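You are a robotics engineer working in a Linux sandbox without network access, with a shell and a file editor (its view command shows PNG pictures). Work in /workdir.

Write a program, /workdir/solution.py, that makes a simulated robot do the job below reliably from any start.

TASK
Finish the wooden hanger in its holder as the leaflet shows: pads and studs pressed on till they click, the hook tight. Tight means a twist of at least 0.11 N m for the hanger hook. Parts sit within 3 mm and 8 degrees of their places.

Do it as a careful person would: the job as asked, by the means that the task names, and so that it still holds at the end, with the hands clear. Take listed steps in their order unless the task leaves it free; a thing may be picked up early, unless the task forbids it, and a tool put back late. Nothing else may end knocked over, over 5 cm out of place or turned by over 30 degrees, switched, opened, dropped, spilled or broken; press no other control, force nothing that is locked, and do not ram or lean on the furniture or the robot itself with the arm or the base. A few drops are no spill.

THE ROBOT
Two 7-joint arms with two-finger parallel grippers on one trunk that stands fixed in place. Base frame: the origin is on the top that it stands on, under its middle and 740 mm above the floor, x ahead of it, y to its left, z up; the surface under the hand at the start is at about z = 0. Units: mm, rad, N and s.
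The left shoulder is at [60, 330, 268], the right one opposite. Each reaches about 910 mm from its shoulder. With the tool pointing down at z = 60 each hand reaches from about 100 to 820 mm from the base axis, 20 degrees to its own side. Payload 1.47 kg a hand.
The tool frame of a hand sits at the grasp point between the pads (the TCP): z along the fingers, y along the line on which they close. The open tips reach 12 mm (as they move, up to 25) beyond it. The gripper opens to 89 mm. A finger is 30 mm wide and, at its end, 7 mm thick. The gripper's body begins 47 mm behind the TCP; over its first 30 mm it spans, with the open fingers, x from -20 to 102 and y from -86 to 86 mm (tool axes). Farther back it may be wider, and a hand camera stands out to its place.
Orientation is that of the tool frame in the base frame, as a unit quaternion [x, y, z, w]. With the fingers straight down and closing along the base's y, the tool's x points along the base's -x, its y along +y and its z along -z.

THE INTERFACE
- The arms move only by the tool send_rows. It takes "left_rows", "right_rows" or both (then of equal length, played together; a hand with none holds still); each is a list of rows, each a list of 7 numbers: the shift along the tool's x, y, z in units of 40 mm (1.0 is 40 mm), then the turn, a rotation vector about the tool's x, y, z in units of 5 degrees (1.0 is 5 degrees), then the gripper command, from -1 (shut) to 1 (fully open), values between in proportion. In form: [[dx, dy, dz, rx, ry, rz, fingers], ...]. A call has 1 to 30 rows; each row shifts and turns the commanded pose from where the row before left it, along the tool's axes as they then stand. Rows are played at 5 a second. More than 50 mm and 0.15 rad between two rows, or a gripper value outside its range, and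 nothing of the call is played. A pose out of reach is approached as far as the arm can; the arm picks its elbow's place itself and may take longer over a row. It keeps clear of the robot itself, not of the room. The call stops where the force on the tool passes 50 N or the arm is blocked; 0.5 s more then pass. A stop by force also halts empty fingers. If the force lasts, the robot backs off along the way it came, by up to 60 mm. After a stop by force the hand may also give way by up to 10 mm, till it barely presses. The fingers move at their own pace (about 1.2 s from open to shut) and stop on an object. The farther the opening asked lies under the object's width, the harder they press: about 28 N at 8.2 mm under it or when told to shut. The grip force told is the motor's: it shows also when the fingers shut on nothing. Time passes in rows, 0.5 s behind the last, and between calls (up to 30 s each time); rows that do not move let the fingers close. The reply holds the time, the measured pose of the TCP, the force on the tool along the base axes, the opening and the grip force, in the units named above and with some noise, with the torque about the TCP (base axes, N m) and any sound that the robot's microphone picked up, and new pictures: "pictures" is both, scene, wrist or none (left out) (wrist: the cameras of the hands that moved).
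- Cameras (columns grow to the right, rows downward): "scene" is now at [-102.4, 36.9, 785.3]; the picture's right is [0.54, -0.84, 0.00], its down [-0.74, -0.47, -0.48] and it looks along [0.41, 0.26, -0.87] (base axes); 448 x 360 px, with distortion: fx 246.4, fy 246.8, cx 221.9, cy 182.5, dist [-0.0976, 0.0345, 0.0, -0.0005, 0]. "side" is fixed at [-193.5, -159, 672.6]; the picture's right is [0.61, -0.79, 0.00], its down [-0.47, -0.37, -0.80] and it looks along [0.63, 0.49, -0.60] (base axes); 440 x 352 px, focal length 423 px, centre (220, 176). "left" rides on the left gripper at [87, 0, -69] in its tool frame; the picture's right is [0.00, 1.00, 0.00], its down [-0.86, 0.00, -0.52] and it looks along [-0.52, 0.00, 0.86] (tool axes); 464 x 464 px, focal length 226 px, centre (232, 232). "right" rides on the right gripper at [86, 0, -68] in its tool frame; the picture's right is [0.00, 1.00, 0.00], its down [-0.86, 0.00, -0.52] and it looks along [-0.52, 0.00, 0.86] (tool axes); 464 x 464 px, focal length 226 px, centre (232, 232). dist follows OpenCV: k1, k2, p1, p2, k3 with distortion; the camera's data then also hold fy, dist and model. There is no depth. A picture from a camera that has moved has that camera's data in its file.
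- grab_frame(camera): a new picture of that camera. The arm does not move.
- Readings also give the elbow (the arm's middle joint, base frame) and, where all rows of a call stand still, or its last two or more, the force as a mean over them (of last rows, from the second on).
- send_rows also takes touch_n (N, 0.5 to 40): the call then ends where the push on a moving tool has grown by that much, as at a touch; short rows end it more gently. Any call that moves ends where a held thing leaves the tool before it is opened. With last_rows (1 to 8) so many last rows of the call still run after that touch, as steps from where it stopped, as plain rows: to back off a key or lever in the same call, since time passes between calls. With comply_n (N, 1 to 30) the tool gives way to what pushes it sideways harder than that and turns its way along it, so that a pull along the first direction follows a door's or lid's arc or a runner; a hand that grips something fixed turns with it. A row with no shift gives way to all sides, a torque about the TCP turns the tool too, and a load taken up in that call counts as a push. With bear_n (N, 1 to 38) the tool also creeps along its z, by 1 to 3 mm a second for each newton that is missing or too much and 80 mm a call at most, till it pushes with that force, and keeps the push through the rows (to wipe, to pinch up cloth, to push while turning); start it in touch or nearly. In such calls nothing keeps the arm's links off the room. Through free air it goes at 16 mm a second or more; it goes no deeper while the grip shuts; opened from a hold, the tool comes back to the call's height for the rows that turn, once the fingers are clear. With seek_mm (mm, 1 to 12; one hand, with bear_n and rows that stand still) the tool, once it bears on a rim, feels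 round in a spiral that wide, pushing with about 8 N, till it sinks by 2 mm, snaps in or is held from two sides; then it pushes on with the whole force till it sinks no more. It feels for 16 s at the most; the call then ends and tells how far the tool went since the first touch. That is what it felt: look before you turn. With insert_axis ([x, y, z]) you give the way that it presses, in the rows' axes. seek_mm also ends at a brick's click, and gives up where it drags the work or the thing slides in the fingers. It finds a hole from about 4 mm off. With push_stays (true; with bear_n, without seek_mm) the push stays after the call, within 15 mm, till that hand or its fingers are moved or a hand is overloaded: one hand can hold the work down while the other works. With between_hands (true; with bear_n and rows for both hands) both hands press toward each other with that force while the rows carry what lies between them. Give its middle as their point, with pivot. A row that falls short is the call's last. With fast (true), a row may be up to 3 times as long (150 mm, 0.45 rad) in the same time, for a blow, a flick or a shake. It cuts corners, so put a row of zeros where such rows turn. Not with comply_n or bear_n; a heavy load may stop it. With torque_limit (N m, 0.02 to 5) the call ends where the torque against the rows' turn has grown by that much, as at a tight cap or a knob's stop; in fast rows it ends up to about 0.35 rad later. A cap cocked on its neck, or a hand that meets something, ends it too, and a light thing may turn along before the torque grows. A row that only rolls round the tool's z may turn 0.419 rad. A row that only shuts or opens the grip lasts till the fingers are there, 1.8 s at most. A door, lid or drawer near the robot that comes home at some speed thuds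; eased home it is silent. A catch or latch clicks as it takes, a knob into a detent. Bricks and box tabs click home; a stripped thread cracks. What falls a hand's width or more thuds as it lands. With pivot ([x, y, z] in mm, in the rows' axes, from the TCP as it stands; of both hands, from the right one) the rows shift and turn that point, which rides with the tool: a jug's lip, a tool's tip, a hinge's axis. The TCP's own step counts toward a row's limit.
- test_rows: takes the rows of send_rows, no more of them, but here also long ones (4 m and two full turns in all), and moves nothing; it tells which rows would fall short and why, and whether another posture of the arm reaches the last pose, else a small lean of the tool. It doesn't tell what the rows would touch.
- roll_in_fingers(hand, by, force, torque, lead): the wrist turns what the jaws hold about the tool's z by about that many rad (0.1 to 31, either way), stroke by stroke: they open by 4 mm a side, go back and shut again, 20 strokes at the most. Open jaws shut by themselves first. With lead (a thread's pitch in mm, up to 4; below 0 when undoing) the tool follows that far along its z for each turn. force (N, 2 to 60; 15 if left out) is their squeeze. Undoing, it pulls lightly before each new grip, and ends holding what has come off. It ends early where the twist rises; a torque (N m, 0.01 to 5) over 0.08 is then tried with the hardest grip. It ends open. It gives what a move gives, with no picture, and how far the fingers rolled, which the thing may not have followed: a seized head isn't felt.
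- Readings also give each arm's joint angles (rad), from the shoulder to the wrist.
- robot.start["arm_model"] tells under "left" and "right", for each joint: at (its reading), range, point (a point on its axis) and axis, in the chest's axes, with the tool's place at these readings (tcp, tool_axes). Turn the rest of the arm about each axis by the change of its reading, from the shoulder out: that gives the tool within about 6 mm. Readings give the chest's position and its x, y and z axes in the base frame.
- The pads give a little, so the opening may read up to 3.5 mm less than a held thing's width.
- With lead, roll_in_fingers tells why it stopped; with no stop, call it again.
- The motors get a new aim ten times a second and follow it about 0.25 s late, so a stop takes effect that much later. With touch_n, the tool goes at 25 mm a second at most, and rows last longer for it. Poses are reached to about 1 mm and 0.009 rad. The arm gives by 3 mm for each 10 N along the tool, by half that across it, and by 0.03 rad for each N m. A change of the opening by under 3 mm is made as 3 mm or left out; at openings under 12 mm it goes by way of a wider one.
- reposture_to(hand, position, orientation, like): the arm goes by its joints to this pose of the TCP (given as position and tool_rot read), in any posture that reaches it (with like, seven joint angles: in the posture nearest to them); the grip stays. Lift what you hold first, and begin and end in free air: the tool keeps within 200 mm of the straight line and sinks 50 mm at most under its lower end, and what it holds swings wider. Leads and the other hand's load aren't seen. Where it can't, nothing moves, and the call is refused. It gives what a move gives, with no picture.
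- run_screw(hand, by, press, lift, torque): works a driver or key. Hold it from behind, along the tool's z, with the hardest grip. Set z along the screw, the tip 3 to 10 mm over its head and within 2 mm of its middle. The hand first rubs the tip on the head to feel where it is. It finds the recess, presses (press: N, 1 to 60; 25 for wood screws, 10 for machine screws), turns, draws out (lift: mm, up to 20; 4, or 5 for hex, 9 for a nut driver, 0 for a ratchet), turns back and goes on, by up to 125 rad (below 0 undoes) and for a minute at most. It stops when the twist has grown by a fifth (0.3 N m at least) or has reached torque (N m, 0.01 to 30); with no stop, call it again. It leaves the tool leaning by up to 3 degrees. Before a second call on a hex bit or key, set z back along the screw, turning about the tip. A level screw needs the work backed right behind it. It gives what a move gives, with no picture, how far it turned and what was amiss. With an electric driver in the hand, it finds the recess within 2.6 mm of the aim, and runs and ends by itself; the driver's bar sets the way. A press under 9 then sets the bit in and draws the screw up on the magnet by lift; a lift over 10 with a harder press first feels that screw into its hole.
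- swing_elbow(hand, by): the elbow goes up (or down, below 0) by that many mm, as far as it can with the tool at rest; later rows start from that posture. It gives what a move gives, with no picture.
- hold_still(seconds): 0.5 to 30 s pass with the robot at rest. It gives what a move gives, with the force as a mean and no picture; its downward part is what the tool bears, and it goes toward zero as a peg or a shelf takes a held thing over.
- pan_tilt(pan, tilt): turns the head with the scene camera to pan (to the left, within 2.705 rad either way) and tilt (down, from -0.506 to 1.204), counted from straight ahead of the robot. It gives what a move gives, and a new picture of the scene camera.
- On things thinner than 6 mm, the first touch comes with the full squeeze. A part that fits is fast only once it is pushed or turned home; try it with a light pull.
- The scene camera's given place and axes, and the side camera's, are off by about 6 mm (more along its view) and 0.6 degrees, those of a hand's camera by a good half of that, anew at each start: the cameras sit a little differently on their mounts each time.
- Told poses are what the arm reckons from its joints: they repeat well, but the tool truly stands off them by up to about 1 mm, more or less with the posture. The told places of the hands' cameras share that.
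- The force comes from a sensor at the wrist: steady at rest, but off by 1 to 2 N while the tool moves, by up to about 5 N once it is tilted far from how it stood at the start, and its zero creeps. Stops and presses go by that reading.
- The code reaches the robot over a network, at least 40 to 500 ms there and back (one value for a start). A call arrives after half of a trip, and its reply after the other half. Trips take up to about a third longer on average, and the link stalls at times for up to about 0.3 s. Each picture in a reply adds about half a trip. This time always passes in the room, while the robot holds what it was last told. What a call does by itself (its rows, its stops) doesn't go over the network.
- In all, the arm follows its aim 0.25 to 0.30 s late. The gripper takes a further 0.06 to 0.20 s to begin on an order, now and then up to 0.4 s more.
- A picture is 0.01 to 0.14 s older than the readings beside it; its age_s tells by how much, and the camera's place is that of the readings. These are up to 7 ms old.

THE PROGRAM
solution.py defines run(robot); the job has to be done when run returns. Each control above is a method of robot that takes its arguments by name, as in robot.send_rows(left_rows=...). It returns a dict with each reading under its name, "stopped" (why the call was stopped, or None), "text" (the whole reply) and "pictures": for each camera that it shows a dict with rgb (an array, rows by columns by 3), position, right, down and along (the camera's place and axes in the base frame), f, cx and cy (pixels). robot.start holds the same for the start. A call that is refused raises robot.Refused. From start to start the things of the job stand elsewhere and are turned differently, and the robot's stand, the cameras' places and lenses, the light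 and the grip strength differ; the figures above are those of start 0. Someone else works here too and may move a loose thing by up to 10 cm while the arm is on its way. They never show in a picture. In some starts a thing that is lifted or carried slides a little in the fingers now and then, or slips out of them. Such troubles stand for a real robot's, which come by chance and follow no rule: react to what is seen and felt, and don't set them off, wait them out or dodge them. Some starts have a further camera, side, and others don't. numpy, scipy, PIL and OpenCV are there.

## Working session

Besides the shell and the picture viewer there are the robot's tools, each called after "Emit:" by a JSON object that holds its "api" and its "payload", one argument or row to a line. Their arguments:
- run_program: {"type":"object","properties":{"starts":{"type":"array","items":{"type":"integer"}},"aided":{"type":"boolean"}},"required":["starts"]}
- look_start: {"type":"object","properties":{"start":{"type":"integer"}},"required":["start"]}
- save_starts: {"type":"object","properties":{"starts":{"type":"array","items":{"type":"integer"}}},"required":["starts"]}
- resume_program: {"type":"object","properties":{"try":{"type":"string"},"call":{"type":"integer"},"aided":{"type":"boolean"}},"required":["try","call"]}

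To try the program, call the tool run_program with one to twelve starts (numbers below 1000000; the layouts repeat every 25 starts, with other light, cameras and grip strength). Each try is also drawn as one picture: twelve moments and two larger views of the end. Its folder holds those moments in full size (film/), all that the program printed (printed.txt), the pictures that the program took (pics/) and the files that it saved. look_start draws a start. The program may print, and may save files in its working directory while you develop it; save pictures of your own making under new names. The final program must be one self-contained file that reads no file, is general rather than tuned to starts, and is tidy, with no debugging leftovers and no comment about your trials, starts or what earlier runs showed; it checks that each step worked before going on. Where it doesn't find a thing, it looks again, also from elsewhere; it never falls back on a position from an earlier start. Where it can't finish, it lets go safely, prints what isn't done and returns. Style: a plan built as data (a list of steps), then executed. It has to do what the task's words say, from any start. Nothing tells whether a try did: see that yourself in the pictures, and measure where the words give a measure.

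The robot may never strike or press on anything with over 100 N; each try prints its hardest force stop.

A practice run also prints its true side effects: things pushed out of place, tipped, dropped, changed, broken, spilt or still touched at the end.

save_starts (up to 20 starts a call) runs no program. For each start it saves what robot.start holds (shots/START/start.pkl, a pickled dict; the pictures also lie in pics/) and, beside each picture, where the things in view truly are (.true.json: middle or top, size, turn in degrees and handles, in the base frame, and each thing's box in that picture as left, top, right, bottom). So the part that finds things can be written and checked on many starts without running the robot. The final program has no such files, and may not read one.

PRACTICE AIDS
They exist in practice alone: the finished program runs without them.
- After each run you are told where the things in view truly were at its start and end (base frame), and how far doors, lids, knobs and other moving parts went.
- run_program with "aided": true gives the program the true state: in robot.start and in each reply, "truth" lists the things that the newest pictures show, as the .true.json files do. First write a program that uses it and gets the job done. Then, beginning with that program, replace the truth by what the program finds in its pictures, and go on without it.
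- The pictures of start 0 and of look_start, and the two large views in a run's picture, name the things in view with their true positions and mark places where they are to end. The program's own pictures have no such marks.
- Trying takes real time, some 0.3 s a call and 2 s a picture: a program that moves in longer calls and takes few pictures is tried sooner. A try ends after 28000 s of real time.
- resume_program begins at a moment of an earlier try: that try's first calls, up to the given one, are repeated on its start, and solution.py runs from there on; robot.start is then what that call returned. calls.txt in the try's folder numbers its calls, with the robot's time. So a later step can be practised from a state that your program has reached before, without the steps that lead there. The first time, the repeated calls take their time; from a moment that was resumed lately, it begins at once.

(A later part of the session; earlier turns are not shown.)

View /workdir/runs/058_start94/film.png

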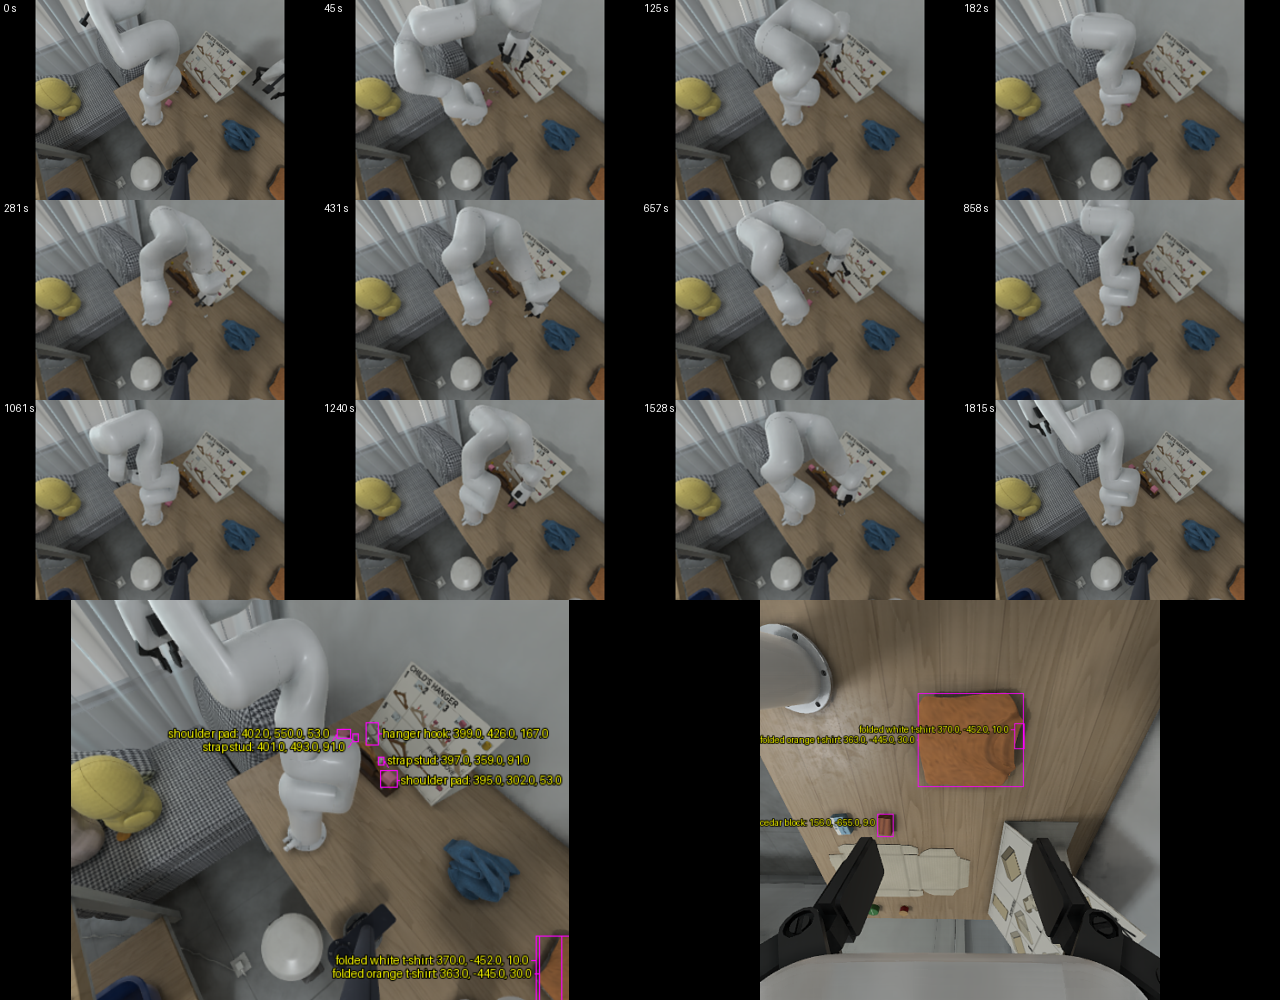

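Emit:
{"api": "run_program", "payload": {
  "starts": [105,106,107,108,134,110,111,112,113,114,115]
}}

```text
start 105: the program ran to its end; ended at 948 s after 500 calls; force stops 0; side effects: none; picture: runs/059_start105/film.png
truly, at the start (base frame, mm): size ring middle [309.0, 401.0, 8.0], turned 20.0 degrees; shoulder pad middle [292.0, 155.0, 15.0], turned -75.0 degrees; strap stud middle [237.0, 80.0, 8.0], turned -147.0 degrees; shoulder pad middle [255.0, 279.0, 15.0], turned -141.0 degrees; strap stud middle [207.0, 527.0, 8.0], turned 169.0 degrees; hanger hook middle [381.0, 362.0, 7.0], turned -27.0 degrees; small wooden hanger middle [417.0, 271.0, 75.0], turned -104.0 degrees; hanger leaflet middle [586.0, 217.0, 133.0], turned -100.0 degrees; small blue t-shirt middle [296.0, -244.0, 24.0], its own corners (two of the hem, then the upper outer ends) [[284.0, -218.0, 2.0], [255.0, -165.0, 3.0], [277.0, -161.0, 4.0], [339.0, -301.0, 1.0]], the middle of its top edge [332.0, -130.0, 2.0], 26% lying open
truly, at the end (base frame, mm): size ring middle [417.0, 271.0, 118.0], turned -84.0 degrees; shoulder pad middle [385.0, 152.0, 53.0], turned -104.0 degrees; strap stud middle [400.0, 207.0, 91.0], turned -138.0 degrees; shoulder pad middle [448.0, 391.0, 53.0], turned 75.0 degrees; strap stud middle [434.0, 336.0, 91.0], turned 146.0 degrees; hanger hook middle [417.0, 271.0, 167.0], turned -104.0 degrees; small blue t-shirt middle [296.0, -244.0, 24.0], its own corners (two of the hem, then the upper outer ends) [[284.0, -218.0, 2.0], [255.0, -165.0, 3.0], [277.0, -161.0, 4.0], [339.0, -301.0, 1.0]], the middle of its top edge [332.0, -130.0, 2.0], 26% lying open; folded orange t-shirt middle [184.0, -568.0, 30.0], turned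 -103.0 degrees; folded white t-shirt middle [189.0, -576.0, 10.0], turned -106.0 degrees
The hanger is finished.

start 106: the program ran to its end; ended at 958 s after 489 calls; force stops 0; side effects: none; picture: runs/059_start106/film.png
truly, at the start (base frame, mm): size ring middle [357.0, 301.0, 8.0], turned 165.0 degrees; shoulder pad middle [307.0, 686.0, 15.0], turned -161.0 degrees; strap stud middle [151.0, 605.0, 8.0], turned 130.0 degrees; shoulder pad middle [381.0, 245.0, 15.0], turned 112.0 degrees; strap stud middle [211.0, 641.0, 8.0], turned 96.0 degrees; hanger hook middle [363.0, 537.0, 7.0], turned -178.0 degrees; small blue t-shirt middle [417.0, -29.0, 24.0], its own corners (two of the hem, then the upper outer ends) [[401.0, -6.0, 2.0], [360.0, 39.0, 3.0], [381.0, 48.0, 4.0], [472.0, -75.0, 1.0]], the middle of its top edge [427.0, 91.0, 2.0], 26% lying open
truly, at the end (base frame, mm): size ring middle [420.0, 499.0, 118.0], turned -115.0 degrees; shoulder pad middle [424.0, 624.0, 53.0], turned -92.0 degrees; strap stud middle [418.0, 433.0, 91.0], turned -39.0 degrees; shoulder pad middle [416.0, 376.0, 53.0], turned 88.0 degrees; strap stud middle [422.0, 567.0, 91.0], turned 30.0 degrees; hanger hook middle [420.0, 500.0, 167.0], turned -91.0 degrees; folded orange t-shirt middle [381.0, -370.0, 30.0], turned -90.0 degrees; folded white t-shirt middle [388.0, -376.0, 10.0], turned -93.0 degrees; cedar block middle [172.0, -579.0, 9.0], turned -99.0 degrees; wool soap middle [62.0, -576.0, 10.0], turned -85.0 degrees
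While clearing the hands: no clear way for the arm
The hanger is finished.

start 107: the program ran to its end; ended at 1090 s after 556 calls; force stops 0; side effects: none; picture: runs/059_start107/film.png
truly, at the start (base frame, mm): size ring middle [280.0, 299.0, 8.0], turned 162.0 degrees; shoulder pad middle [211.0, 188.0, 15.0], turned -2.0 degrees; strap stud middle [417.0, 252.0, 8.0], turned -122.0 degrees; shoulder pad middle [231.0, 316.0, 15.0], turned -2.0 degrees; strap stud middle [363.0, 52.0, 8.0], turned 34.0 degrees; hanger hook middle [332.0, 439.0, 7.0], turned -27.0 degrees; hanger leaflet middle [610.0, 101.0, 133.0], turned -112.0 degrees; small wooden hanger middle [467.0, 259.0, 75.0], turned -102.0 degrees; small blue t-shirt middle [367.0, -261.0, 24.0], its own corners (two of the hem, then the upper outer ends) [[354.0, -235.0, 2.0], [323.0, -183.0, 3.0], [345.0, -179.0, 4.0], [412.0, -316.0, 1.0]], the middle of its top edge [399.0, -145.0, 2.0], 26% lying open
truly, at the end (base frame, mm): size ring middle [468.0, 258.0, 118.0], turned 75.0 degrees; shoulder pad middle [440.0, 137.0, 53.0], turned -103.0 degrees; strap stud middle [482.0, 324.0, 91.0], turned 55.0 degrees; shoulder pad middle [494.0, 379.0, 53.0], turned 76.0 degrees; strap stud middle [453.0, 193.0, 91.0], turned 4.0 degrees; hanger hook middle [468.0, 258.0, 167.0], turned -102.0 degrees; folded orange t-shirt middle [268.0, -589.0, 30.0], turned -101.0 degrees; small blue t-shirt middle [367.0, -261.0, 24.0], its own corners (two of the hem, then the upper outer ends) [[354.0, -235.0, 2.0], [323.0, -183.0, 3.0], [345.0, -179.0, 4.0], [412.0, -316.0, 1.0]], the middle of its top edge [399.0, -145.0, 2.0], 26% lying open; folded white t-shirt middle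 [273.0, -597.0, 10.0], turned -104.0 degrees
The hanger is finished.

start 108: the program ran to its end; ended at 1044 s after 524 calls; force stops 0; side effects: none; picture: runs/059_start108/film.png
truly, at the start (base frame, mm): size ring middle [333.0, 240.0, 8.0], turned -45.0 degrees; shoulder pad middle [358.0, 358.0, 15.0], turned -30.0 degrees; strap stud middle [238.0, 377.0, 8.0], turned -76.0 degrees; shoulder pad middle [254.0, 227.0, 15.0], turned 138.0 degrees; strap stud middle [236.0, 85.0, 8.0], turned -44.0 degrees; hanger hook middle [415.0, 447.0, 7.0], turned 46.0 degrees; small wooden hanger middle [424.0, 227.0, 75.0], turned -104.0 degrees; hanger leaflet middle [601.0, 180.0, 133.0], turned -92.0 degrees
truly, at the end (base frame, mm): size ring middle [423.0, 227.0, 118.0], turned -14.0 degrees; shoulder pad middle [454.0, 347.0, 53.0], turned -105.0 degrees; strap stud middle [440.0, 292.0, 91.0], turned 38.0 degrees; shoulder pad middle [393.0, 107.0, 53.0], turned 76.0 degrees; strap stud middle [407.0, 162.0, 91.0], turned -64.0 degrees; hanger hook middle [423.0, 227.0, 167.0], turned -103.0 degrees; small blue t-shirt middle [306.0, -288.0, 24.0], its own corners (two of the hem, then the upper outer ends) [[294.0, -263.0, 2.0], [264.0, -209.0, 3.0], [287.0, -206.0, 4.0], [349.0, -345.0, 1.0]], the middle of its top edge [342.0, -174.0, 2.0], 26% lying open; folded orange t-shirt middle [196.0, -613.0, 30.0], turned -103.0 degrees; folded white t-shirt middle [201.0, -621.0, 10.0], turned -105.0 degrees
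The hanger is finished.

start 134: the program ran to its end; ended at 1231 s after 591 calls; force stops 0; side effects: none; picture: runs/059_start134/film.png
truly, at the start (base frame, mm): size ring middle [252.0, 451.0, 8.0], turned 138.0 degrees; shoulder pad middle [227.0, 328.0, 15.0], turned 7.0 degrees; strap stud middle [201.0, 398.0, 8.0], turned -20.0 degrees; shoulder pad middle [149.0, 295.0, 15.0], turned -86.0 degrees; strap stud middle [236.0, 177.0, 8.0], turned -74.0 degrees; hanger hook middle [163.0, 548.0, 7.0], turned -129.0 degrees; folded orange t-shirt middle [384.0, -463.0, 30.0], turned -85.0 degrees; folded white t-shirt middle [391.0, -469.0, 10.0], turned -88.0 degrees; small blue t-shirt middle [391.0, -120.0, 24.0], its own corners (two of the hem, then the upper outer ends) [[373.0, -99.0, 2.0], [328.0, -57.0, 3.0], [349.0, -47.0, 4.0], [450.0, -161.0, 1.0]], the middle of its top edge [391.0, 0.0, 2.0], 26% lying open
truly, at the end (base frame, mm): size ring middle [350.0, 408.0, 118.0], turned 176.0 degrees; shoulder pad middle [343.0, 531.0, 53.0], turned 92.0 degrees; strap stud middle [346.0, 474.0, 91.0], turned 52.0 degrees; shoulder pad middle [356.0, 284.0, 53.0], turned 94.0 degrees; strap stud middle [353.0, 340.0, 91.0], turned -34.0 degrees; hanger hook middle [350.0, 407.0, 167.0], turned -87.0 degrees; folded orange t-shirt middle [384.0, -463.0, 30.0], turned -85.0 degrees; folded white t-shirt middle [391.0, -469.0, 10.0], turned -88.0 degrees; cedar block middle [193.0, -689.0, 9.0], turned -95.0 degrees; small blue t-shirt middle [391.0, -120.0, 24.0], its own corners (two of the hem, then the upper outer ends) [[373.0, -99.0, 2.0], [328.0, -57.0, 3.0], [349.0, -47.0, 4.0], [450.0, -161.0, 1.0]], the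 middle of its top edge [391.0, 0.0, 2.0], 26% lying open
screw the hook tight: the part slipped out of the fingers
The hanger is finished.

start 110: the program ran to its end; ended at 1532 s after 882 calls; force stops 0; side effects: none; picture: runs/059_start110/film.png
truly, at the start (base frame, mm): size ring middle [35.0, 553.0, 8.0], turned -137.0 degrees; shoulder pad middle [5.0, 470.0, 15.0], turned -92.0 degrees; strap stud middle [219.0, 350.0, 8.0], turned 42.0 degrees; shoulder pad middle [150.0, 399.0, 15.0], turned -57.0 degrees; strap stud middle [219.0, 202.0, 8.0], turned -154.0 degrees; hanger hook middle [100.0, 625.0, 2.0], turned 1.0 degrees; small blue t-shirt middle [388.0, -74.0, 24.0], its own corners (two of the hem, then the upper outer ends) [[365.0, -57.0, 2.0], [314.0, -25.0, 3.0], [331.0, -11.0, 4.0], [453.0, -103.0, 1.0]], the middle of its top edge [364.0, 43.0, 2.0], 26% lying open; small wooden hanger middle [245.0, 435.0, 75.0], turned -76.0 degrees
truly, at the end (base frame, mm): size ring middle [245.0, 436.0, 118.0], turned 72.0 degrees; shoulder pad middle [275.0, 315.0, 53.0], turned 103.0 degrees; strap stud middle [228.0, 501.0, 91.0], turned 155.0 degrees; shoulder pad middle [214.0, 556.0, 53.0], turned -76.0 degrees; strap stud middle [261.0, 371.0, 91.0], turned -115.0 degrees; hanger hook middle [245.0, 436.0, 167.0], turned -75.0 degrees; folded orange t-shirt middle [447.0, -412.0, 30.0], turned -74.0 degrees; folded white t-shirt middle [455.0, -417.0, 10.0], turned -77.0 degrees; cedar block middle [303.0, -670.0, 9.0], turned -84.0 degrees; wool soap middle [197.0, -698.0, 10.0], turned -70.0 degrees
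press on the left pad: the fingers met something on their way to the pad
screw the hook tight: the part slipped out of the fingers
screw the hook tight: the part slipped out of the fingers
screw the hook tight: the part slipped out of the fingers
screw the hook tight: the hook does not lie as it seemed to
The hanger is finished.

start 111: the program ran to its end; ended at 797 s after 430 calls; force stops 0; side effects: none; picture: runs/059_start111/film.png
truly, at the start (base frame, mm): size ring middle [392.0, 345.0, 8.0], turned 76.0 degrees; shoulder pad middle [439.0, 27.0, 15.0], turned -16.0 degrees; strap stud middle [367.0, 83.0, 8.0], turned 69.0 degrees; shoulder pad middle [175.0, 122.0, 15.0], turned 129.0 degrees; strap stud middle [284.0, 154.0, 8.0], turned 89.0 degrees; hanger hook middle [318.0, 346.0, 7.0], turned -146.0 degrees; hanger leaflet middle [634.0, 92.0, 133.0], turned -105.0 degrees; small wooden hanger middle [460.0, 233.0, 75.0], turned -101.0 degrees
truly, at the end (base frame, mm): size ring middle [461.0, 234.0, 118.0], turned -32.0 degrees; shoulder pad middle [484.0, 355.0, 53.0], turned -101.0 degrees; strap stud middle [447.0, 168.0, 91.0], turned -44.0 degrees; shoulder pad middle [436.0, 112.0, 53.0], turned 79.0 degrees; strap stud middle [473.0, 299.0, 91.0], turned 138.0 degrees; hanger hook middle [460.0, 234.0, 167.0], turned -101.0 degrees; small blue t-shirt middle [371.0, -288.0, 24.0], its own corners (two of the hem, then the upper outer ends) [[358.0, -264.0, 2.0], [325.0, -212.0, 3.0], [347.0, -207.0, 4.0], [417.0, -343.0, 1.0]], the middle of its top edge [400.0, -172.0, 2.0], 26% lying open; folded orange t-shirt middle [279.0, -619.0, 30.0], turned -100.0 degrees; folded white t-shirt middle [285.0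, -627.0, 10.0], turned -102.0 degrees
The hanger is finished.

start 112: the program ran to its end; ended at 1250 s after 640 calls; force stops 0; side effects: none; picture: runs/059_start112/film.png
truly, at the start (base frame, mm): size ring middle [283.0, 339.0, 8.0], turned -1.0 degrees; shoulder pad middle [256.0, 273.0, 15.0], turned 74.0 degrees; strap stud middle [242.0, 144.0, 8.0], turned -118.0 degrees; shoulder pad middle [283.0, 434.0, 15.0], turned -36.0 degrees; strap stud middle [197.0, 393.0, 8.0], turned 42.0 degrees; hanger hook middle [155.0, 209.0, 7.0], turned 132.0 degrees; hanger leaflet middle [543.0, 141.0, 133.0], turned -96.0 degrees; small wooden hanger middle [365.0, 281.0, 75.0], turned -98.0 degrees; small blue t-shirt middle [300.0, -244.0, 24.0], its own corners (two of the hem, then the upper outer ends) [[286.0, -220.0, 2.0], [251.0, -170.0, 3.0], [273.0, -164.0, 4.0], [349.0, -296.0, 1.0]], the middle of its top edge [324.0, -127.0, 2.0], 26% lying open
truly, at the end (base frame, mm): size ring middle [365.0, 282.0, 118.0], turned 46.0 degrees; shoulder pad middle [346.0, 159.0, 53.0], turned -99.0 degrees; strap stud middle [355.0, 215.0, 91.0], turned -12.0 degrees; shoulder pad middle [383.0, 404.0, 53.0], turned 81.0 degrees; strap stud middle [375.0, 348.0, 91.0], turned 162.0 degrees; hanger hook middle [365.0, 281.0, 167.0], turned -98.0 degrees; folded orange t-shirt middle [224.0, -579.0, 30.0], turned -97.0 degrees; small blue t-shirt middle [300.0, -244.0, 24.0], its own corners (two of the hem, then the upper outer ends) [[286.0, -220.0, 2.0], [251.0, -170.0, 3.0], [273.0, -164.0, 4.0], [349.0, -296.0, 1.0]], the middle of its top edge [324.0, -127.0, 2.0], 26% lying open; folded white t-shirt middle [230.0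, -586.0, 10.0], turned -100.0 degrees
press on the right pad: the part slipped out of the fingers
press on the right pad: the part slipped out of the fingers
press on the right pad: the pad does not lie as it seemed to
The hanger is finished.

start 113: the program ran to its end; ended at 1036 s after 529 calls; force stops 0; side effects: none; picture: runs/059_start113/film.png
truly, at the start (base frame, mm): size ring middle [441.0, 97.0, 8.0], turned 15.0 degrees; shoulder pad middle [186.0, 502.0, 15.0], turned -121.0 degrees; strap stud middle [348.0, 324.0, 8.0], turned -71.0 degrees; shoulder pad middle [259.0, 279.0, 15.0], turned 175.0 degrees; strap stud middle [188.0, 355.0, 8.0], turned -62.0 degrees; hanger hook middle [296.0, 413.0, 7.0], turned 19.0 degrees; small blue t-shirt middle [408.0, -196.0, 24.0], its own corners (two of the hem, then the upper outer ends) [[392.0, -174.0, 2.0], [352.0, -127.0, 3.0], [373.0, -119.0, 4.0], [461.0, -244.0, 1.0]], the middle of its top edge [421.0, -77.0, 2.0], 26% lying open; hanger leaflet middle [614.0, 298.0, 133.0], turned -95.0 degrees; small wooden hanger middle [423.0, 332.0, 75.0], turned -93.0 degrees
truly, at the end (base frame, mm): size ring middle [422.0, 332.0, 118.0], turned -27.0 degrees; shoulder pad middle [416.0, 208.0, 53.0], turned 87.0 degrees; strap stud middle [426.0, 399.0, 91.0], turned -103.0 degrees; shoulder pad middle [429.0, 456.0, 53.0], turned -93.0 degrees; strap stud middle [419.0, 265.0, 91.0], turned 177.0 degrees; hanger hook middle [423.0, 332.0, 167.0], turned -93.0 degrees; folded orange t-shirt middle [364.0, -537.0, 30.0], turned -92.0 degrees; folded white t-shirt middle [371.0, -543.0, 10.0], turned -94.0 degrees; small blue t-shirt middle [408.0, -196.0, 24.0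], its own corners (two of the hem, then the upper outer ends) [[392.0, -174.0, 2.0], [352.0, -127.0, 3.0], [373.0, -119.0, 4.0], [461.0, -244.0, 1.0]], the middle of its top edge [421.0, -77.0, 2.0], 26% lying open
The hanger is finished.

start 114: the program ran to its end; ended at 1101 s after 598 calls; force stops 0; side effects: none; picture: runs/059_start114/film.png
truly, at the start (base frame, mm): size ring middle [382.0, 369.0, 8.0], turned -175.0 degrees; shoulder pad middle [349.0, 287.0, 15.0], turned 178.0 degrees; strap stud middle [207.0, 443.0, 8.0], turned -92.0 degrees; shoulder pad middle [281.0, 329.0, 15.0], turned 170.0 degrees; strap stud middle [411.0, 450.0, 8.0], turned 152.0 degrees; hanger hook middle [356.0, 452.0, 7.0], turned 155.0 degrees; small wooden hanger middle [454.0, 389.0, 75.0], turned -100.0 degrees; small blue t-shirt middle [374.0, -134.0, 24.0], its own corners (two of the hem, then the upper outer ends) [[360.0, -109.0, 2.0], [327.0, -58.0, 3.0], [349.0, -53.0, 4.0], [421.0, -187.0, 1.0]], the middle of its top edge [401.0, -17.0, 2.0], 26% lying open; hanger leaflet middle [633.0, 312.0, 133.0], turned -99.0 degrees
truly, at the end (base frame, mm): size ring middle [454.0, 389.0, 118.0], turned 118.0 degrees; shoulder pad middle [476.0, 512.0, 53.0], turned -101.0 degrees; strap stud middle [442.0, 324.0, 91.0], turned -145.0 degrees; shoulder pad middle [432.0, 268.0, 53.0], turned 79.0 degrees; strap stud middle [466.0, 456.0, 91.0], turned -109.0 degrees; hanger hook middle [454.0, 390.0, 167.0], turned -99.0 degrees; folded orange t-shirt middle [288.0, -466.0, 30.0], turned -99.0 degrees; folded white t-shirt middle [294.0, -474.0, 10.0], turned -101.0 degrees; small blue t-shirt middle [374.0, -134.0, 24.0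], its own corners (two of the hem, then the upper outer ends) [[360.0, -109.0, 2.0], [327.0, -58.0, 3.0], [349.0, -53.0, 4.0], [421.0, -187.0, 1.0]], the middle of its top edge [401.0, -17.0, 2.0], 26% lying open
press on the left stud: the part slipped out of the fingers
press on the left stud: the part slipped out of the fingers
press on the left stud: the stud has slid in the fingers
screw the hook tight: the part slipped out of the fingers
The hanger is finished.

start 115: the program ran to its end; ended at 1374 s after 708 calls; force stops 0; side effects: none; picture: runs/059_start115/film.png
truly, at the start (base frame, mm): size ring middle [144.0, 481.0, 8.0], turned 131.0 degrees; shoulder pad middle [251.0, 233.0, 15.0], turned -144.0 degrees; strap stud middle [406.0, 486.0, 8.0], turned -56.0 degrees; shoulder pad middle [259.0, 387.0, 15.0], turned -61.0 degrees; strap stud middle [201.0, 298.0, 8.0], turned 63.0 degrees; hanger hook middle [165.0, 162.0, 7.0], turned -122.0 degrees; small blue t-shirt middle [417.0, -172.0, 24.0], its own corners (two of the hem, then the upper outer ends) [[397.0, -153.0, 2.0], [350.0, -113.0, 3.0], [370.0, -102.0, 4.0], [477.0, -211.0, 1.0]], the middle of its top edge [410.0, -53.0, 2.0], 26% lying open
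truly, at the end (base frame, mm): size ring middle [346.0, 352.0, 118.0], turned 57.0 degrees; shoulder pad middle [359.0, 229.0, 53.0], turned -84.0 degrees; strap stud middle [339.0, 419.0, 91.0], turned 1.0 degrees; shoulder pad middle [332.0, 475.0, 53.0], turned 96.0 degrees; strap stud middle [353.0, 285.0, 91.0], turned -50.0 degrees; hanger hook middle [346.0, 352.0, 167.0], turned -83.0 degrees; folded orange t-shirt middle [428.0, -515.0, 30.0], turned -82.0 degrees; folded white t-shirt middle [436.0, -521.0, 10.0], turned -85.0 degrees; small blue t-shirt middle [417.0, -172.0, 24.0], its own corners (two of the hem, then the upper outer ends) [[397.0, -153.0, 2.0], [350.0, -113.0, 3.0], [370.0, -102.0, 4.0], [477.0, -211.0, 1.0]], the middle of its top edge [410.0, -53.0, 2.0], 26% lying open
press on the left stud: the part slipped out of the fingers
press on the right pad: the part slipped out of the fingers
The hanger is finished.
```

View /workdir/runs/059_start106/film.png

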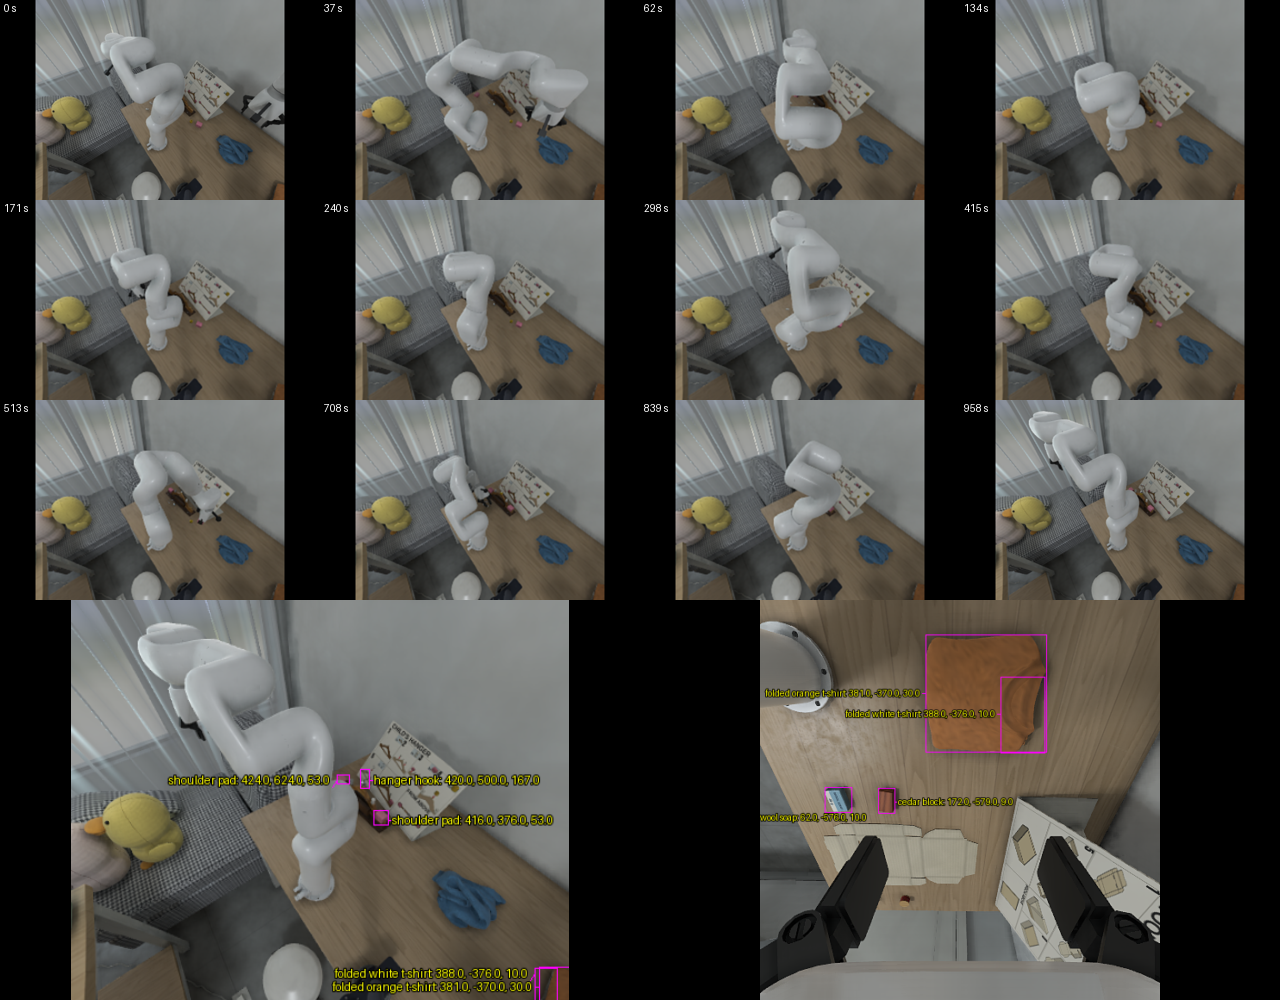

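```bash
cd /workdir && tail -n 14 runs/059_start106/calls.txt; cat src/30_world.py src/40_kinematics.py src/60_arm.py
```

```text
476 933.5 s send_rows
477 935.2 s send_rows
478 936.8 s send_rows
479 938.5 s send_rows
480 940.1 s send_rows
481 941.8 s send_rows
482 943.9 s send_rows
483 944.9 s swing_elbow
484 945.5 s test_rows
485 948.2 s send_rows
486 949.2 s swing_elbow
487 955.3 s reposture_to
488 955.5 s test_rows
489 958.2 s send_rows

# ---------------------------------------------------------------- what is known of the table

CELL = 5.0
GRID = np.stack(np.meshgrid(np.arange(-250, 800, CELL), np.arange(-400, 950, CELL), [0.0], indexing="ij"), -1)[:, :, 0]
UNSEEN_HEIGHT = 280.0


def on_grid(values, points):
    """Looks up a map over the table at these points."""
    cells = np.rint((points[..., :2] - GRID[0, 0, :2]) / CELL)
    cells = np.clip(cells, 0, np.array(values.shape) - 1).astype(int)
    return values[cells[..., 0], cells[..., 1]]


class World:
    """At first only the table round the arm's foot is known, and the hands have to keep high."""

    def __init__(self, foot, other_foot, mast):
        places = pose(foot), pose(other_foot), flat_pose(*mast[:2], 0)
        self.robot_solids = sum(map(placed, (FOOT, FOOT, MAST), places), [])
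        self.robot_berth = sum(map(placed, (FOOT_BERTH, FOOT_BERTH, MAST_BERTH), places), [])
        self.foot = foot
        self.hanger = None
        self.hanger_solids, self.leaflet_solids, self.kept_out = [], [], []
        self.parts = []
        self.table = (np.linalg.norm(GRID - foot, axis=2) < 300) & (GRID[..., 0] > foot[0])
        self.heights = np.full(GRID.shape[:2], UNSEEN_HEIGHT)

    def set_hanger(self, frame):
        self.hanger = frame
        self.hanger_solids = [grounded(apply(frame, solid.corners)) for solid in HANGER]

    def set_leaflet(self, frame):
        self.leaflet_solids = [grounded(apply(frame, corners_of(LEAFLET)))]
        self.kept_out = placed(BEHIND_LEAFLET, frame)

    def set_table(self, table):
        """Where no bare table was seen, something is taken to stand."""
        self.table = table
        self.heights = np.clip(3 * (CELL * ndimage.distance_transform_edt(~table) - 12), 0, UNSEEN_HEIGHT)

    def missing(self, kind):
        return kind.count - sum(part.kind is kind for part in self.parts)

    def off_hanger(self, points):
        """How far these points are from the hanger in its holder."""
        return np.min([solid.distance(points) for solid in self.hanger_solids], axis=0)

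    def lets_rest(self, part, slack):
        """Whether something bears the part, and it is sunk neither into the hanger nor into the table."""
        gap = self.off_hanger(part.corners + 3 * UP).min()
        borne = gap < slack if "propped" in part.rest else not part.raised or self.off_hanger(part.place[:3, 3]) < slack
        sunk = any(on_grid(self.table, apply(part.pose, [solid.middle]))[0] for solid in part.kind.overhang(part.rest))
        return borne and not sunk and gap > -slack

    def screens(self):
        """The large things that hide parts."""
        return self.robot_solids + self.hanger_solids + self.leaflet_solids

    def obstacles(self, without=()):
        parts = [grounded(part.corners) for part in self.parts if part not in without]
        return self.hanger_solids + self.leaflet_solids + self.kept_out + parts

    def clearance(self, points, radii, solids, most=10.0):
        """The gaps, up to most, from each row of balls to each of these solids and, last, to the ground."""
        radii = np.broadcast_to(radii, points.shape[:2])
        gaps = np.full((len(points), len(solids) + 1), most)
        gaps[:, -1] = np.minimum(most, 4 * (points[..., 2] - radii + 5 - on_grid(self.heights, points)).min(1))
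        low, high = (points - radii[..., None]).min(1), (points + radii[..., None]).max(1)
        for solid, gap in zip(solids, gaps.T):
            rows = np.flatnonzero((np.maximum(low - solid.middle, solid.middle - high) < solid.half + most).all(1))
            near = np.nonzero((np.abs(points[rows] - solid.middle) - solid.half).max(2) < radii[rows] + most)
            near = rows[near[0]], near[1]
            np.minimum.at(gap, near[0], solid.distance(points[near]) - radii[near])
        return gaps

    def free_spots(self, part):
        """Points on the bare table with room round them for this part and the fingers."""
        room = 35 + part.kind.height / 2
        inside = CELL * ndimage.distance_transform_edt(self.table) > room + 15
        spots = GRID[::7, ::7][inside[::7, ::7]]
        gaps = np.min([solid.distance(spots) for solid in self.obstacles([part]) + self.robot_solids], axis=0)
        return spots[gaps > room]


# ---------------------------------------------------------------- the arm's reach

ARM_RADII = np.array([75, 70, 70, 72, 78])
JOINT_MARGINS = np.array([0.2, 0.2, 0.2, 0.015, 0.2, 0.2])
MOST_ROLL = 2.9             # of the last joint
SAFE_HEIGHT = 330.0
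EASY_RADIUS = 260.0


class Chain:
    """Kinematics of one arm, for many postures at once.

    A stance gives a tool pose by its radius and bearing from the arm's foot, its height,
    its yaw counted from that bearing, and its pitch.
    """

    def __init__(self, model, chest):
        self.rest = np.array(model["at"])
        self.low, self.high = np.array(model["range"]).T
        self.points = apply(chest, model["point"])
        self.axes = unit(np.array(model["axis"]) @ chest[:3, :3].T)
        self.foot = self.points[0] * (1, 1, 0)
        self.tool = chest @ pose(model["tcp"], Rotation.from_matrix(np.array(model["tool_axes"]).T).as_rotvec())
        self.missed = []        # poses that the arm did not get to, though they seemed in reach
        self.twists = np.zeros((7, 4, 4))
        for twist, axis, point in zip(self.twists, self.axes, self.points):
            twist[:3, :3] = np.cross(np.eye(3), axis)
            twist[:3, 3] = -twist[:3, :3] @ point

    def stances(self, tools):
        x, y, z = np.moveaxis(tools[..., :3, 3] - self.foot, -1, 0)
        bearing = np.arctan2(y, x)
        yaw = np.arctan2(tools[..., 0, 1], -tools[..., 1, 1])
        pitch = np.arctan2(-tools[..., 2, 0], -tools[..., 2, 2])
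        return np.stack([np.hypot(x, y), bearing, z, wrap(yaw - bearing), pitch], -1)

    def tools(self, stances):
        radius, bearing, z, yaw, pitch = np.reshape(stances, (-1, 5)).T
        tools = np.tile(np.eye(4), (len(z), 1, 1))
        tools[:, :3, :3] = Rotation.from_euler("ZXY", np.c_[bearing + yaw, np.full(len(z), np.pi), -pitch]).as_matrix()
        tools[:, :3, 3] = self.foot + np.c_[radius * np.cos(bearing), radius * np.sin(bearing), z]
        return tools.reshape(*np.shape(stances)[:-1], 4, 4)

    def between(self, stances):
        """A pose for each row of the way through these stances."""
        steps = [stances[:1]]
        for first, second in zip(stances, stances[1:]):
            change = second - first
            length = np.linalg.norm(change[:3] * (1, max(first[0], second[0]), 1))
            count = np.ceil(max(length / 24, np.hypot(change[1] + change[3], change[4]) / 0.12))
            steps.append(np.linspace(first, second, int(count) + 1)[1:])
        return self.tools(np.vstack(steps))

    def above(self, tools, height):
        """The poses that much higher.

        Near the arm's foot they also lie farther out, in the fingers' plane, to keep the wrist off the shoulder.
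        """
        outward, edgeways = (tools[..., :3, 3] - self.foot) * (1, 1, 0), unit(np.cross(tools[..., :3, 1], UP))
        slant = np.clip((145 - np.linalg.norm(outward, axis=-1)) / 60, 0, 0.5) * (unit(outward) * edgeways).sum(-1)
        return moved(tools, height * (UP + slant[..., None] * edgeways))

    def high_above(self, tool):
        """A pose, about over this one, where the arm has room to change its posture."""
        _, bearing, _, yaw, _ = self.stances(tool)
        return self.tools(np.array([300, bearing, SAFE_HEIGHT + 70, np.clip(yaw, -2.8, 2.8), 0]))

    def effort(self, tool, tools):
        """A rough measure of how far the arm has to go from one pose to others."""
        return np.linalg.norm((self.stances(tools) - self.stances(tool)) * (0.003, 1, 0.003, 0.4, 0.6), axis=-1)

    def forward(self, angles):
        """Tool poses, and a point on each joint's axis with its direction."""
        frame = np.eye(4)
        points, axes = [], []
        for change, twist, point, axis in zip((angles - self.rest).T, self.twists, self.points, self.axes):
            change = change[:, None, None]
            frame = frame @ (np.eye(4) + np.sin(change) * twist + (1 - np.cos(change)) * (twist @ twist))
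            points.append(frame[:, :3, :3] @ point + frame[:, :3, 3])
            axes.append(frame[:, :3, :3] @ axis)
        return frame @ self.tool, np.stack(points, 1), np.stack(axes, 1)

    def solve(self, goals, angles, rounds, most_roll=MOST_ROLL):
        """Postures near the given ones that reach the goals, and how far they missed in the last round.

        Where a joint can turn no further, the others stand in for it.
        """
        low, high = np.r_[self.low[:6], -most_roll], np.r_[self.high[:6], most_roll]
        for _ in range(rounds):
            tools, points, axes = self.forward(angles)
            turn = Rotation.from_matrix(goals[:, :3, :3] @ np.swapaxes(tools[:, :3, :3], 1, 2)).as_rotvec()
            error = np.hstack([(goals[:, :3, 3] - tools[:, :3, 3]) / 250, turn])
            slope = np.concatenate([np.cross(axes, tools[:, None, :3, 3] - points) / 250, axes], 2)
            for _ in range(2):
                damped = np.swapaxes(slope, 1, 2) @ slope + 1e-3 * np.eye(6)
                step = (slope @ np.linalg.solve(damped, error[..., None]))[..., 0]
                slope[np.where(step > 0, angles >= high, angles <= low)] = 0
            step /= np.maximum(1, np.abs(step).max(1, keepdims=True) / 0.4)
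            angles = np.clip(angles + step, low, high)
        return angles, 250 * np.linalg.norm(error, axis=1)

    def postures(self, tools):
        """The elbow-up postures for these tool poses, and which of them are in reach."""
        goals = self.stances(tools)
        sense = np.sign(self.axes[0, 2])
        angles = np.tile([0, -0.55, 0, 2.55, 0, 1.15, 0], (len(goals), 1))
        angles[:, 0], angles[:, 6] = sense * goals[:, 1], -sense * np.clip(goals[:, 3], -2.9, 2.9)
        starts = self.stances(self.forward(angles)[0])
        for share in np.linspace(0.2, 1, 5):
            angles, _ = self.solve(self.tools(starts + share * (goals - starts)), angles, 2)
        angles, miss = self.solve(tools, angles, 5)
        return angles, miss < 0.5

    def elbow_swing(self, angles):
        """How far the arm's plane leans to the side."""
        points = self.forward(angles)[1]
        return np.abs(np.arcsin(unit(np.cross(points[:, 3] - points[:, 0], points[:, 5] - points[:, 0]))[:, 2]))

    def links(self, angles):
        """Middles of the balls that cover the arm from the elbow to the wrist."""
        points = self.forward(angles)[1]
        return np.linspace(points[:, 3], points[:, 5], len(ARM_RADII), axis=1)


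class Space:
    """Where an arm can go among the things on the table, with these balls (tool frame) for its hand and load."""

    def __init__(self, chain, world, without=()):
        self.chain, self.world, self.solids = chain, world, world.obstacles(without)

    def hand_gaps(self, tools, cover):
        """A row for each pose, with the gap to each obstacle."""
        return self.world.clearance(apply(tools, cover[:, :3]), cover[:, 3], self.solids + self.world.robot_berth)

    def near_robot(self, tool, cover):
        """Whether it is in doubt that the robot lets its hand come so near itself."""
        return self.hand_gaps(tool[None], cover)[0, len(self.solids):-1].min() < 10

    def arm_gaps(self, angles):
        return self.world.clearance(self.chain.links(angles), ARM_RADII, self.solids)

    def ease(self, tools, cover):
        """From 0 to 1 for poses that are barely to easily reached; below 0 for those that are not."""
        chain, gaps = self.chain, self.hand_gaps(tools, cover)
        berth = gaps[:, len(self.solids):-1]
        berth[:] = np.maximum(berth, 1 + berth / BERTH)
        ease = np.minimum(gaps.min(1) / 10, 6 * (MOST_ROLL - np.abs(chain.stances(tools)[:, 3])))
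        for missed in chain.missed:
            ease[(np.linalg.norm((tools - missed)[:, :3, 3], axis=1) < 6)
                 & (np.linalg.norm(turn_between(missed, tools), axis=1) < 6 * DEG)] = -1
        for lift in (0, HOVER):
            left = np.flatnonzero(ease > 0)
            if len(left):
                angles, reached = chain.postures(chain.above(tools[left], lift))
                slack = (np.minimum(angles - chain.low, chain.high - angles)[:, :6] - JOINT_MARGINS).min(1)
                margins = [ease[left], self.arm_gaps(angles).min(1) / 10, 6 * slack, 4 * (angles[:, 5] - 0.15),
                           4 * (45 * DEG - chain.elbow_swing(angles))]
                ease[left] = np.where(reached, np.min(margins, axis=0), -1)
        return ease

    def routes(self, start, angles, goal, cover, hover=0.0):
        """Clear ways, the lowest first and as a pose for each row, to where the hand can sink by hover to the goal.

        They keep off each obstacle by a margin, or by as much as their ends do.
        """
        over = self.chain.above(goal, hover)
        first, last = self.chain.stances(start), self.chain.stances(over)
        lowest = min(first[2], last[2])
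        margins = np.minimum(6, self.hand_gaps(np.array([start, over]), cover).min(0)) - 0.5
        for height in [lowest] + [z for z in (110, 150, 190, 240, 290, SAFE_HEIGHT + 40) if z > lowest + 10]:
            ends = [np.array([*end[:2], max(end[2], height), *end[3:]]) for end in (first, last)]
            eased = [np.array([max(end[0], EASY_RADIUS), *end[1:4], 0]) for end in ends]
            drawn_in = [np.array([EASY_RADIUS, *end[1:]]) for end in eased]
            swerving = [np.add(ends, (0, swerve, 0, 0, 0)) for swerve in (-0.15, 0.15)]
            for middle in ([], [(eased[0] + eased[1]) / 2], eased, drawn_in, *swerving):
                tools = self.chain.between([first, ends[0], *middle, ends[1], last])
                clear = (self.hand_gaps(tools, cover) > margins).all()
                if clear and self.followed([*tools, (over + goal) / 2, goal], angles):
                    yield tools

    def followed(self, tools, angles):
        """Whether the arm, starting from these angles, can follow the poses, stays clear and keeps its wrist bent."""
        track = [angles[None]]
        for tool in tools:
            angles, miss = self.chain.solve(tool[None], track[-1], 4, self.chain.high[6])
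            if miss[0] > 2 or abs(angles[0, 5]) < min(0.15, abs(track[0][0, 5]) - 0.05):
                return False
            track.append(angles)
        return (self.arm_gaps(np.vstack(track)) > np.minimum(0, self.arm_gaps(track[0]) - 1)).all()


# ---------------------------------------------------------------- driving an arm

class NoWay(Trouble):
    """No clear way leads to a pose."""


class Arm:
    def __init__(self, robot, side):
        self.robot, self.side, self.reading = robot, side, robot.start
        chest = pose(robot.start["chest position"])
        chest[:3, :3] = np.array(robot.start["chest axes"]).T
        self.chain = Chain(robot.start["arm_model"][side], chest)
        self.aim = self.tool                # the commanded pose
        self.asked = self.opening           # the commanded opening
        self.held = 0.0                     # the width of what the fingers hold
        self.clicks = 0                     # how many were heard
        self.guard = {}                     # once the arm has met something unforeseen, it travels by touch

    def read(self, name):
        return np.array(self.reading[f"{self.side}_{name}"], float)

    @property
    def tool(self):
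        return pose(self.read("position"), Rotation.from_quat(self.read("tool_rot")).as_rotvec())

    @property
    def opening(self):
        return float(self.read("opening"))

    def rows(self, poses):
        rows = []
        for first, second in zip([self.aim, *poses], poses):
            shift, turn = (inverse(first) @ second)[:3, 3] / 40, turn_between(first, second) / (5 * DEG)
            rows.append(np.round([*shift, *turn, np.clip(self.asked / 44.4 - 1, -1, 1)], 7).tolist())
        return {f"{self.side}_rows": rows}

    def play(self, poses, pictures="none", **options):
        """Goes through these poses, one a row. Tells why it was stopped, or None."""
        for k in range(0, len(poses), 30):
            some = list(poses[k:k + 30])
            self.reading = self.robot.send_rows(**self.rows(some), pictures=pictures, **options)
            self.clicks += any(sound in str(self.reading.get("heard")) for sound in ("snap", "click"))
            stopped = self.reading["stopped"]
            self.aim = self.tool if stopped or "bear_n" in options else some[-1]
            if stopped:
                break
        if self.held and "left the tool" in str(stopped):
            self.rest(4)
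        if self.held and self.opening < self.held / 2:
            self.held = 0.0
            raise Trouble("the part slipped out of the fingers")
        return stopped

    def rest(self, rows=2, **options):
        return self.play([self.aim] * rows, **options)

    def weigh(self):
        self.rest(4)
        return -self.read("mean force")[2]

    def settle(self):
        """In free air the tool stands where it is commanded; presses and stops leave that unknown."""
        tool = self.tool
        if np.linalg.norm(tool[:3, 3] - self.aim[:3, 3]) > 1.3 or np.linalg.norm(turn_between(tool, self.aim)) > 0.012:
            self.aim = tool

    def line(self, goal, step=15.0, **options):
        """Goes straight to the goal."""
        shift, turn = goal[:3, 3] - self.aim[:3, 3], turn_between(self.aim, goal)
        count = int(max(np.linalg.norm(shift) / step, np.linalg.norm(turn) / 0.12)) + 1
        poses = [moved(self.aim, share * shift) @ pose(turn=share * turn) for share in np.arange(1, count + 1) / count]
        return self.play(poses + [goal], **options)

    def glide(self, goal, step=15.0):
        """Goes straight to a goal in free air, and makes sure that it got there."""
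        for _ in range(3):
            stopped = self.line(goal, step)
            self.settle()
            if np.allclose(self.aim, goal) or "passed its limit" in str(stopped):
                return

    def lift(self, height):
        self.glide(self.chain.tools(self.chain.stances(self.chain.above(self.tool, height))), step=10)

    def fingers(self, opening):
        self.asked, self.held = opening, 0.0
        self.rest(3)

    def press(self, forces):
        """Pushes straight down from a touch, with one force after the other, until something clicks.

        The arm bends sideways under the load, so the aim leans against that.
        """
        touch, clicks = self.tool, self.clicks
        lean, depth, push = -0.5 * heading(self.chain.stances(touch)[1]), 0.0, 0.0
        for force in forces:
            depth += 0.3 * max(force - push, 0)
            self.play([moved(touch, depth * (lean - UP))] * 3, touch_n=float(np.clip(46 - push, 2, 40)))
            push = self.read("wrist_force")[2]
            if self.clicks > clicks or self.tool[2, 3] < touch[2, 3] - 8:
                break
            lean -= ((self.tool - touch)[:3, 3] - 0.15 * self.read("wrist_force")) * (1, 1, 0) / (depth + 2)
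        self.line(moved(touch, 4 * UP), step=5)

    def travel(self, goal, space, cover=None, hover=0.0):
        """Goes by a clear way to a pose, or to where it can sink to it by hover."""
        cover = hand_balls(max(self.opening, self.asked)) if cover is None else cover
        self.raise_elbow()
        wound_up = np.abs(self.read("joint angles")[[0, 2]]).max() > 2.6 and not self.held
        if not wound_up and self.follow(goal, space, cover, hover):
            return
        ways_up = self.chain.high_above(self.aim), moved(self.aim, (SAFE_HEIGHT + 70 - self.aim[2, 3]) * UP)
        if any(self.follow(high, space, cover) for high in ways_up):
            self.reposture(self.chain.high_above(goal))
        if not self.follow(goal, space, cover, hover):
            self.chain.missed.append(goal)
            raise NoWay("no clear way for the arm")

    def reaches(self, poses, objection="fall short"):
        """Whether the robot's own test of these poses passes without that objection."""
        outline = poses[:-1][::-(len(poses) // 29 + 1)][::-1] + poses[-1:]
        return objection not in self.robot.test_rows(**self.rows(outline))["text"]

    def admits(self, pick, opening):
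        """Whether the robot lets its hand come so near itself. It tests with the fingers as they stand."""
        if not 0 <= self.asked - opening < 5:
            self.fingers(opening)
        chain = self.chain
        way = np.array([self.aim, chain.high_above(self.aim), chain.high_above(pick), chain.above(pick, HOVER)])
        return self.reaches([*chain.between(chain.stances(way)), pick], objection="the robot's body")

    def follow(self, goal, space, cover, hover=0.0):
        """Like travel, but without a change of posture; tells whether there was a way."""
        over = self.chain.above(goal, hover)
        for poses in itertools.islice(space.routes(self.aim, self.read("joint angles"), goal, cover, hover), 8):
            if self.reaches([*poses, goal]):
                stopped = self.drive([*poses[:-1], over])
                if stopped or np.linalg.norm(self.tool[:3, 3] - over[:3, 3]) > 8:
                    self.chain.missed.append(goal)
                    self.back_out(poses)
                    raise Trouble(f"the arm did not get there ({stopped})")
                if not np.allclose(self.aim, over):
                    self.glide(over)
                return not hover or self.reaches([goal])
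        return False

    def drive(self, poses):
        """Plays a way through free air. Where the hand pitches much, it pauses now and then to raise the elbow."""
        count = 7 if np.ptp(self.chain.stances(np.array(poses))[:, 4]) > 40 * DEG else len(poses)
        for k in range(0, len(poses), count):
            some = poses[k:k + count]
            stopped = self.play(some + some[-1:], **self.guard)
            self.settle()
            if stopped:
                return stopped
            self.raise_elbow()
        return None

    def back_out(self, poses):
        """Goes a few rows back along a way on which the arm got stuck."""
        self.guard = {"touch_n": 12}
        reached = np.linalg.norm((poses - self.tool) * (100, 100, 100, 1), axis=(1, 2)).argmin()
        for earlier in poses[:reached][:-4:-1]:
            self.line(earlier)

    def raise_elbow(self):
        """Rows let the elbow wander sideways; this brings it back up."""
        angles, reached = self.chain.postures(self.aim[None])
        elbow = self.chain.forward(angles)[1][0, 3]
        if reached[0] and np.linalg.norm(elbow - self.read("elbow")) > 60 and elbow[2] > self.read("elbow")[2] + 3:
            try:
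                self.reading = self.robot.swing_elbow(hand=self.side, by=float(elbow[2] - self.read("elbow")[2]))
            except self.robot.Refused:
                return
            self.settle()

    def reposture(self, goal, twist=0.0):
        """Goes to the elbow-up posture for this pose, with the shoulder twisted that far to the left."""
        like = self.chain.postures(goal[None])[0][0] + (-twist, 0, twist, 0, 0, 0, 0)
        try:
            self.reading = self.robot.reposture_to(hand=self.side, position=goal[:3, 3].tolist(), like=like.tolist(),
                                                   orientation=Rotation.from_matrix(goal[:3, :3]).as_quat().tolist())
        except self.robot.Refused:
            return
        self.aim = goal
        self.settle()
```

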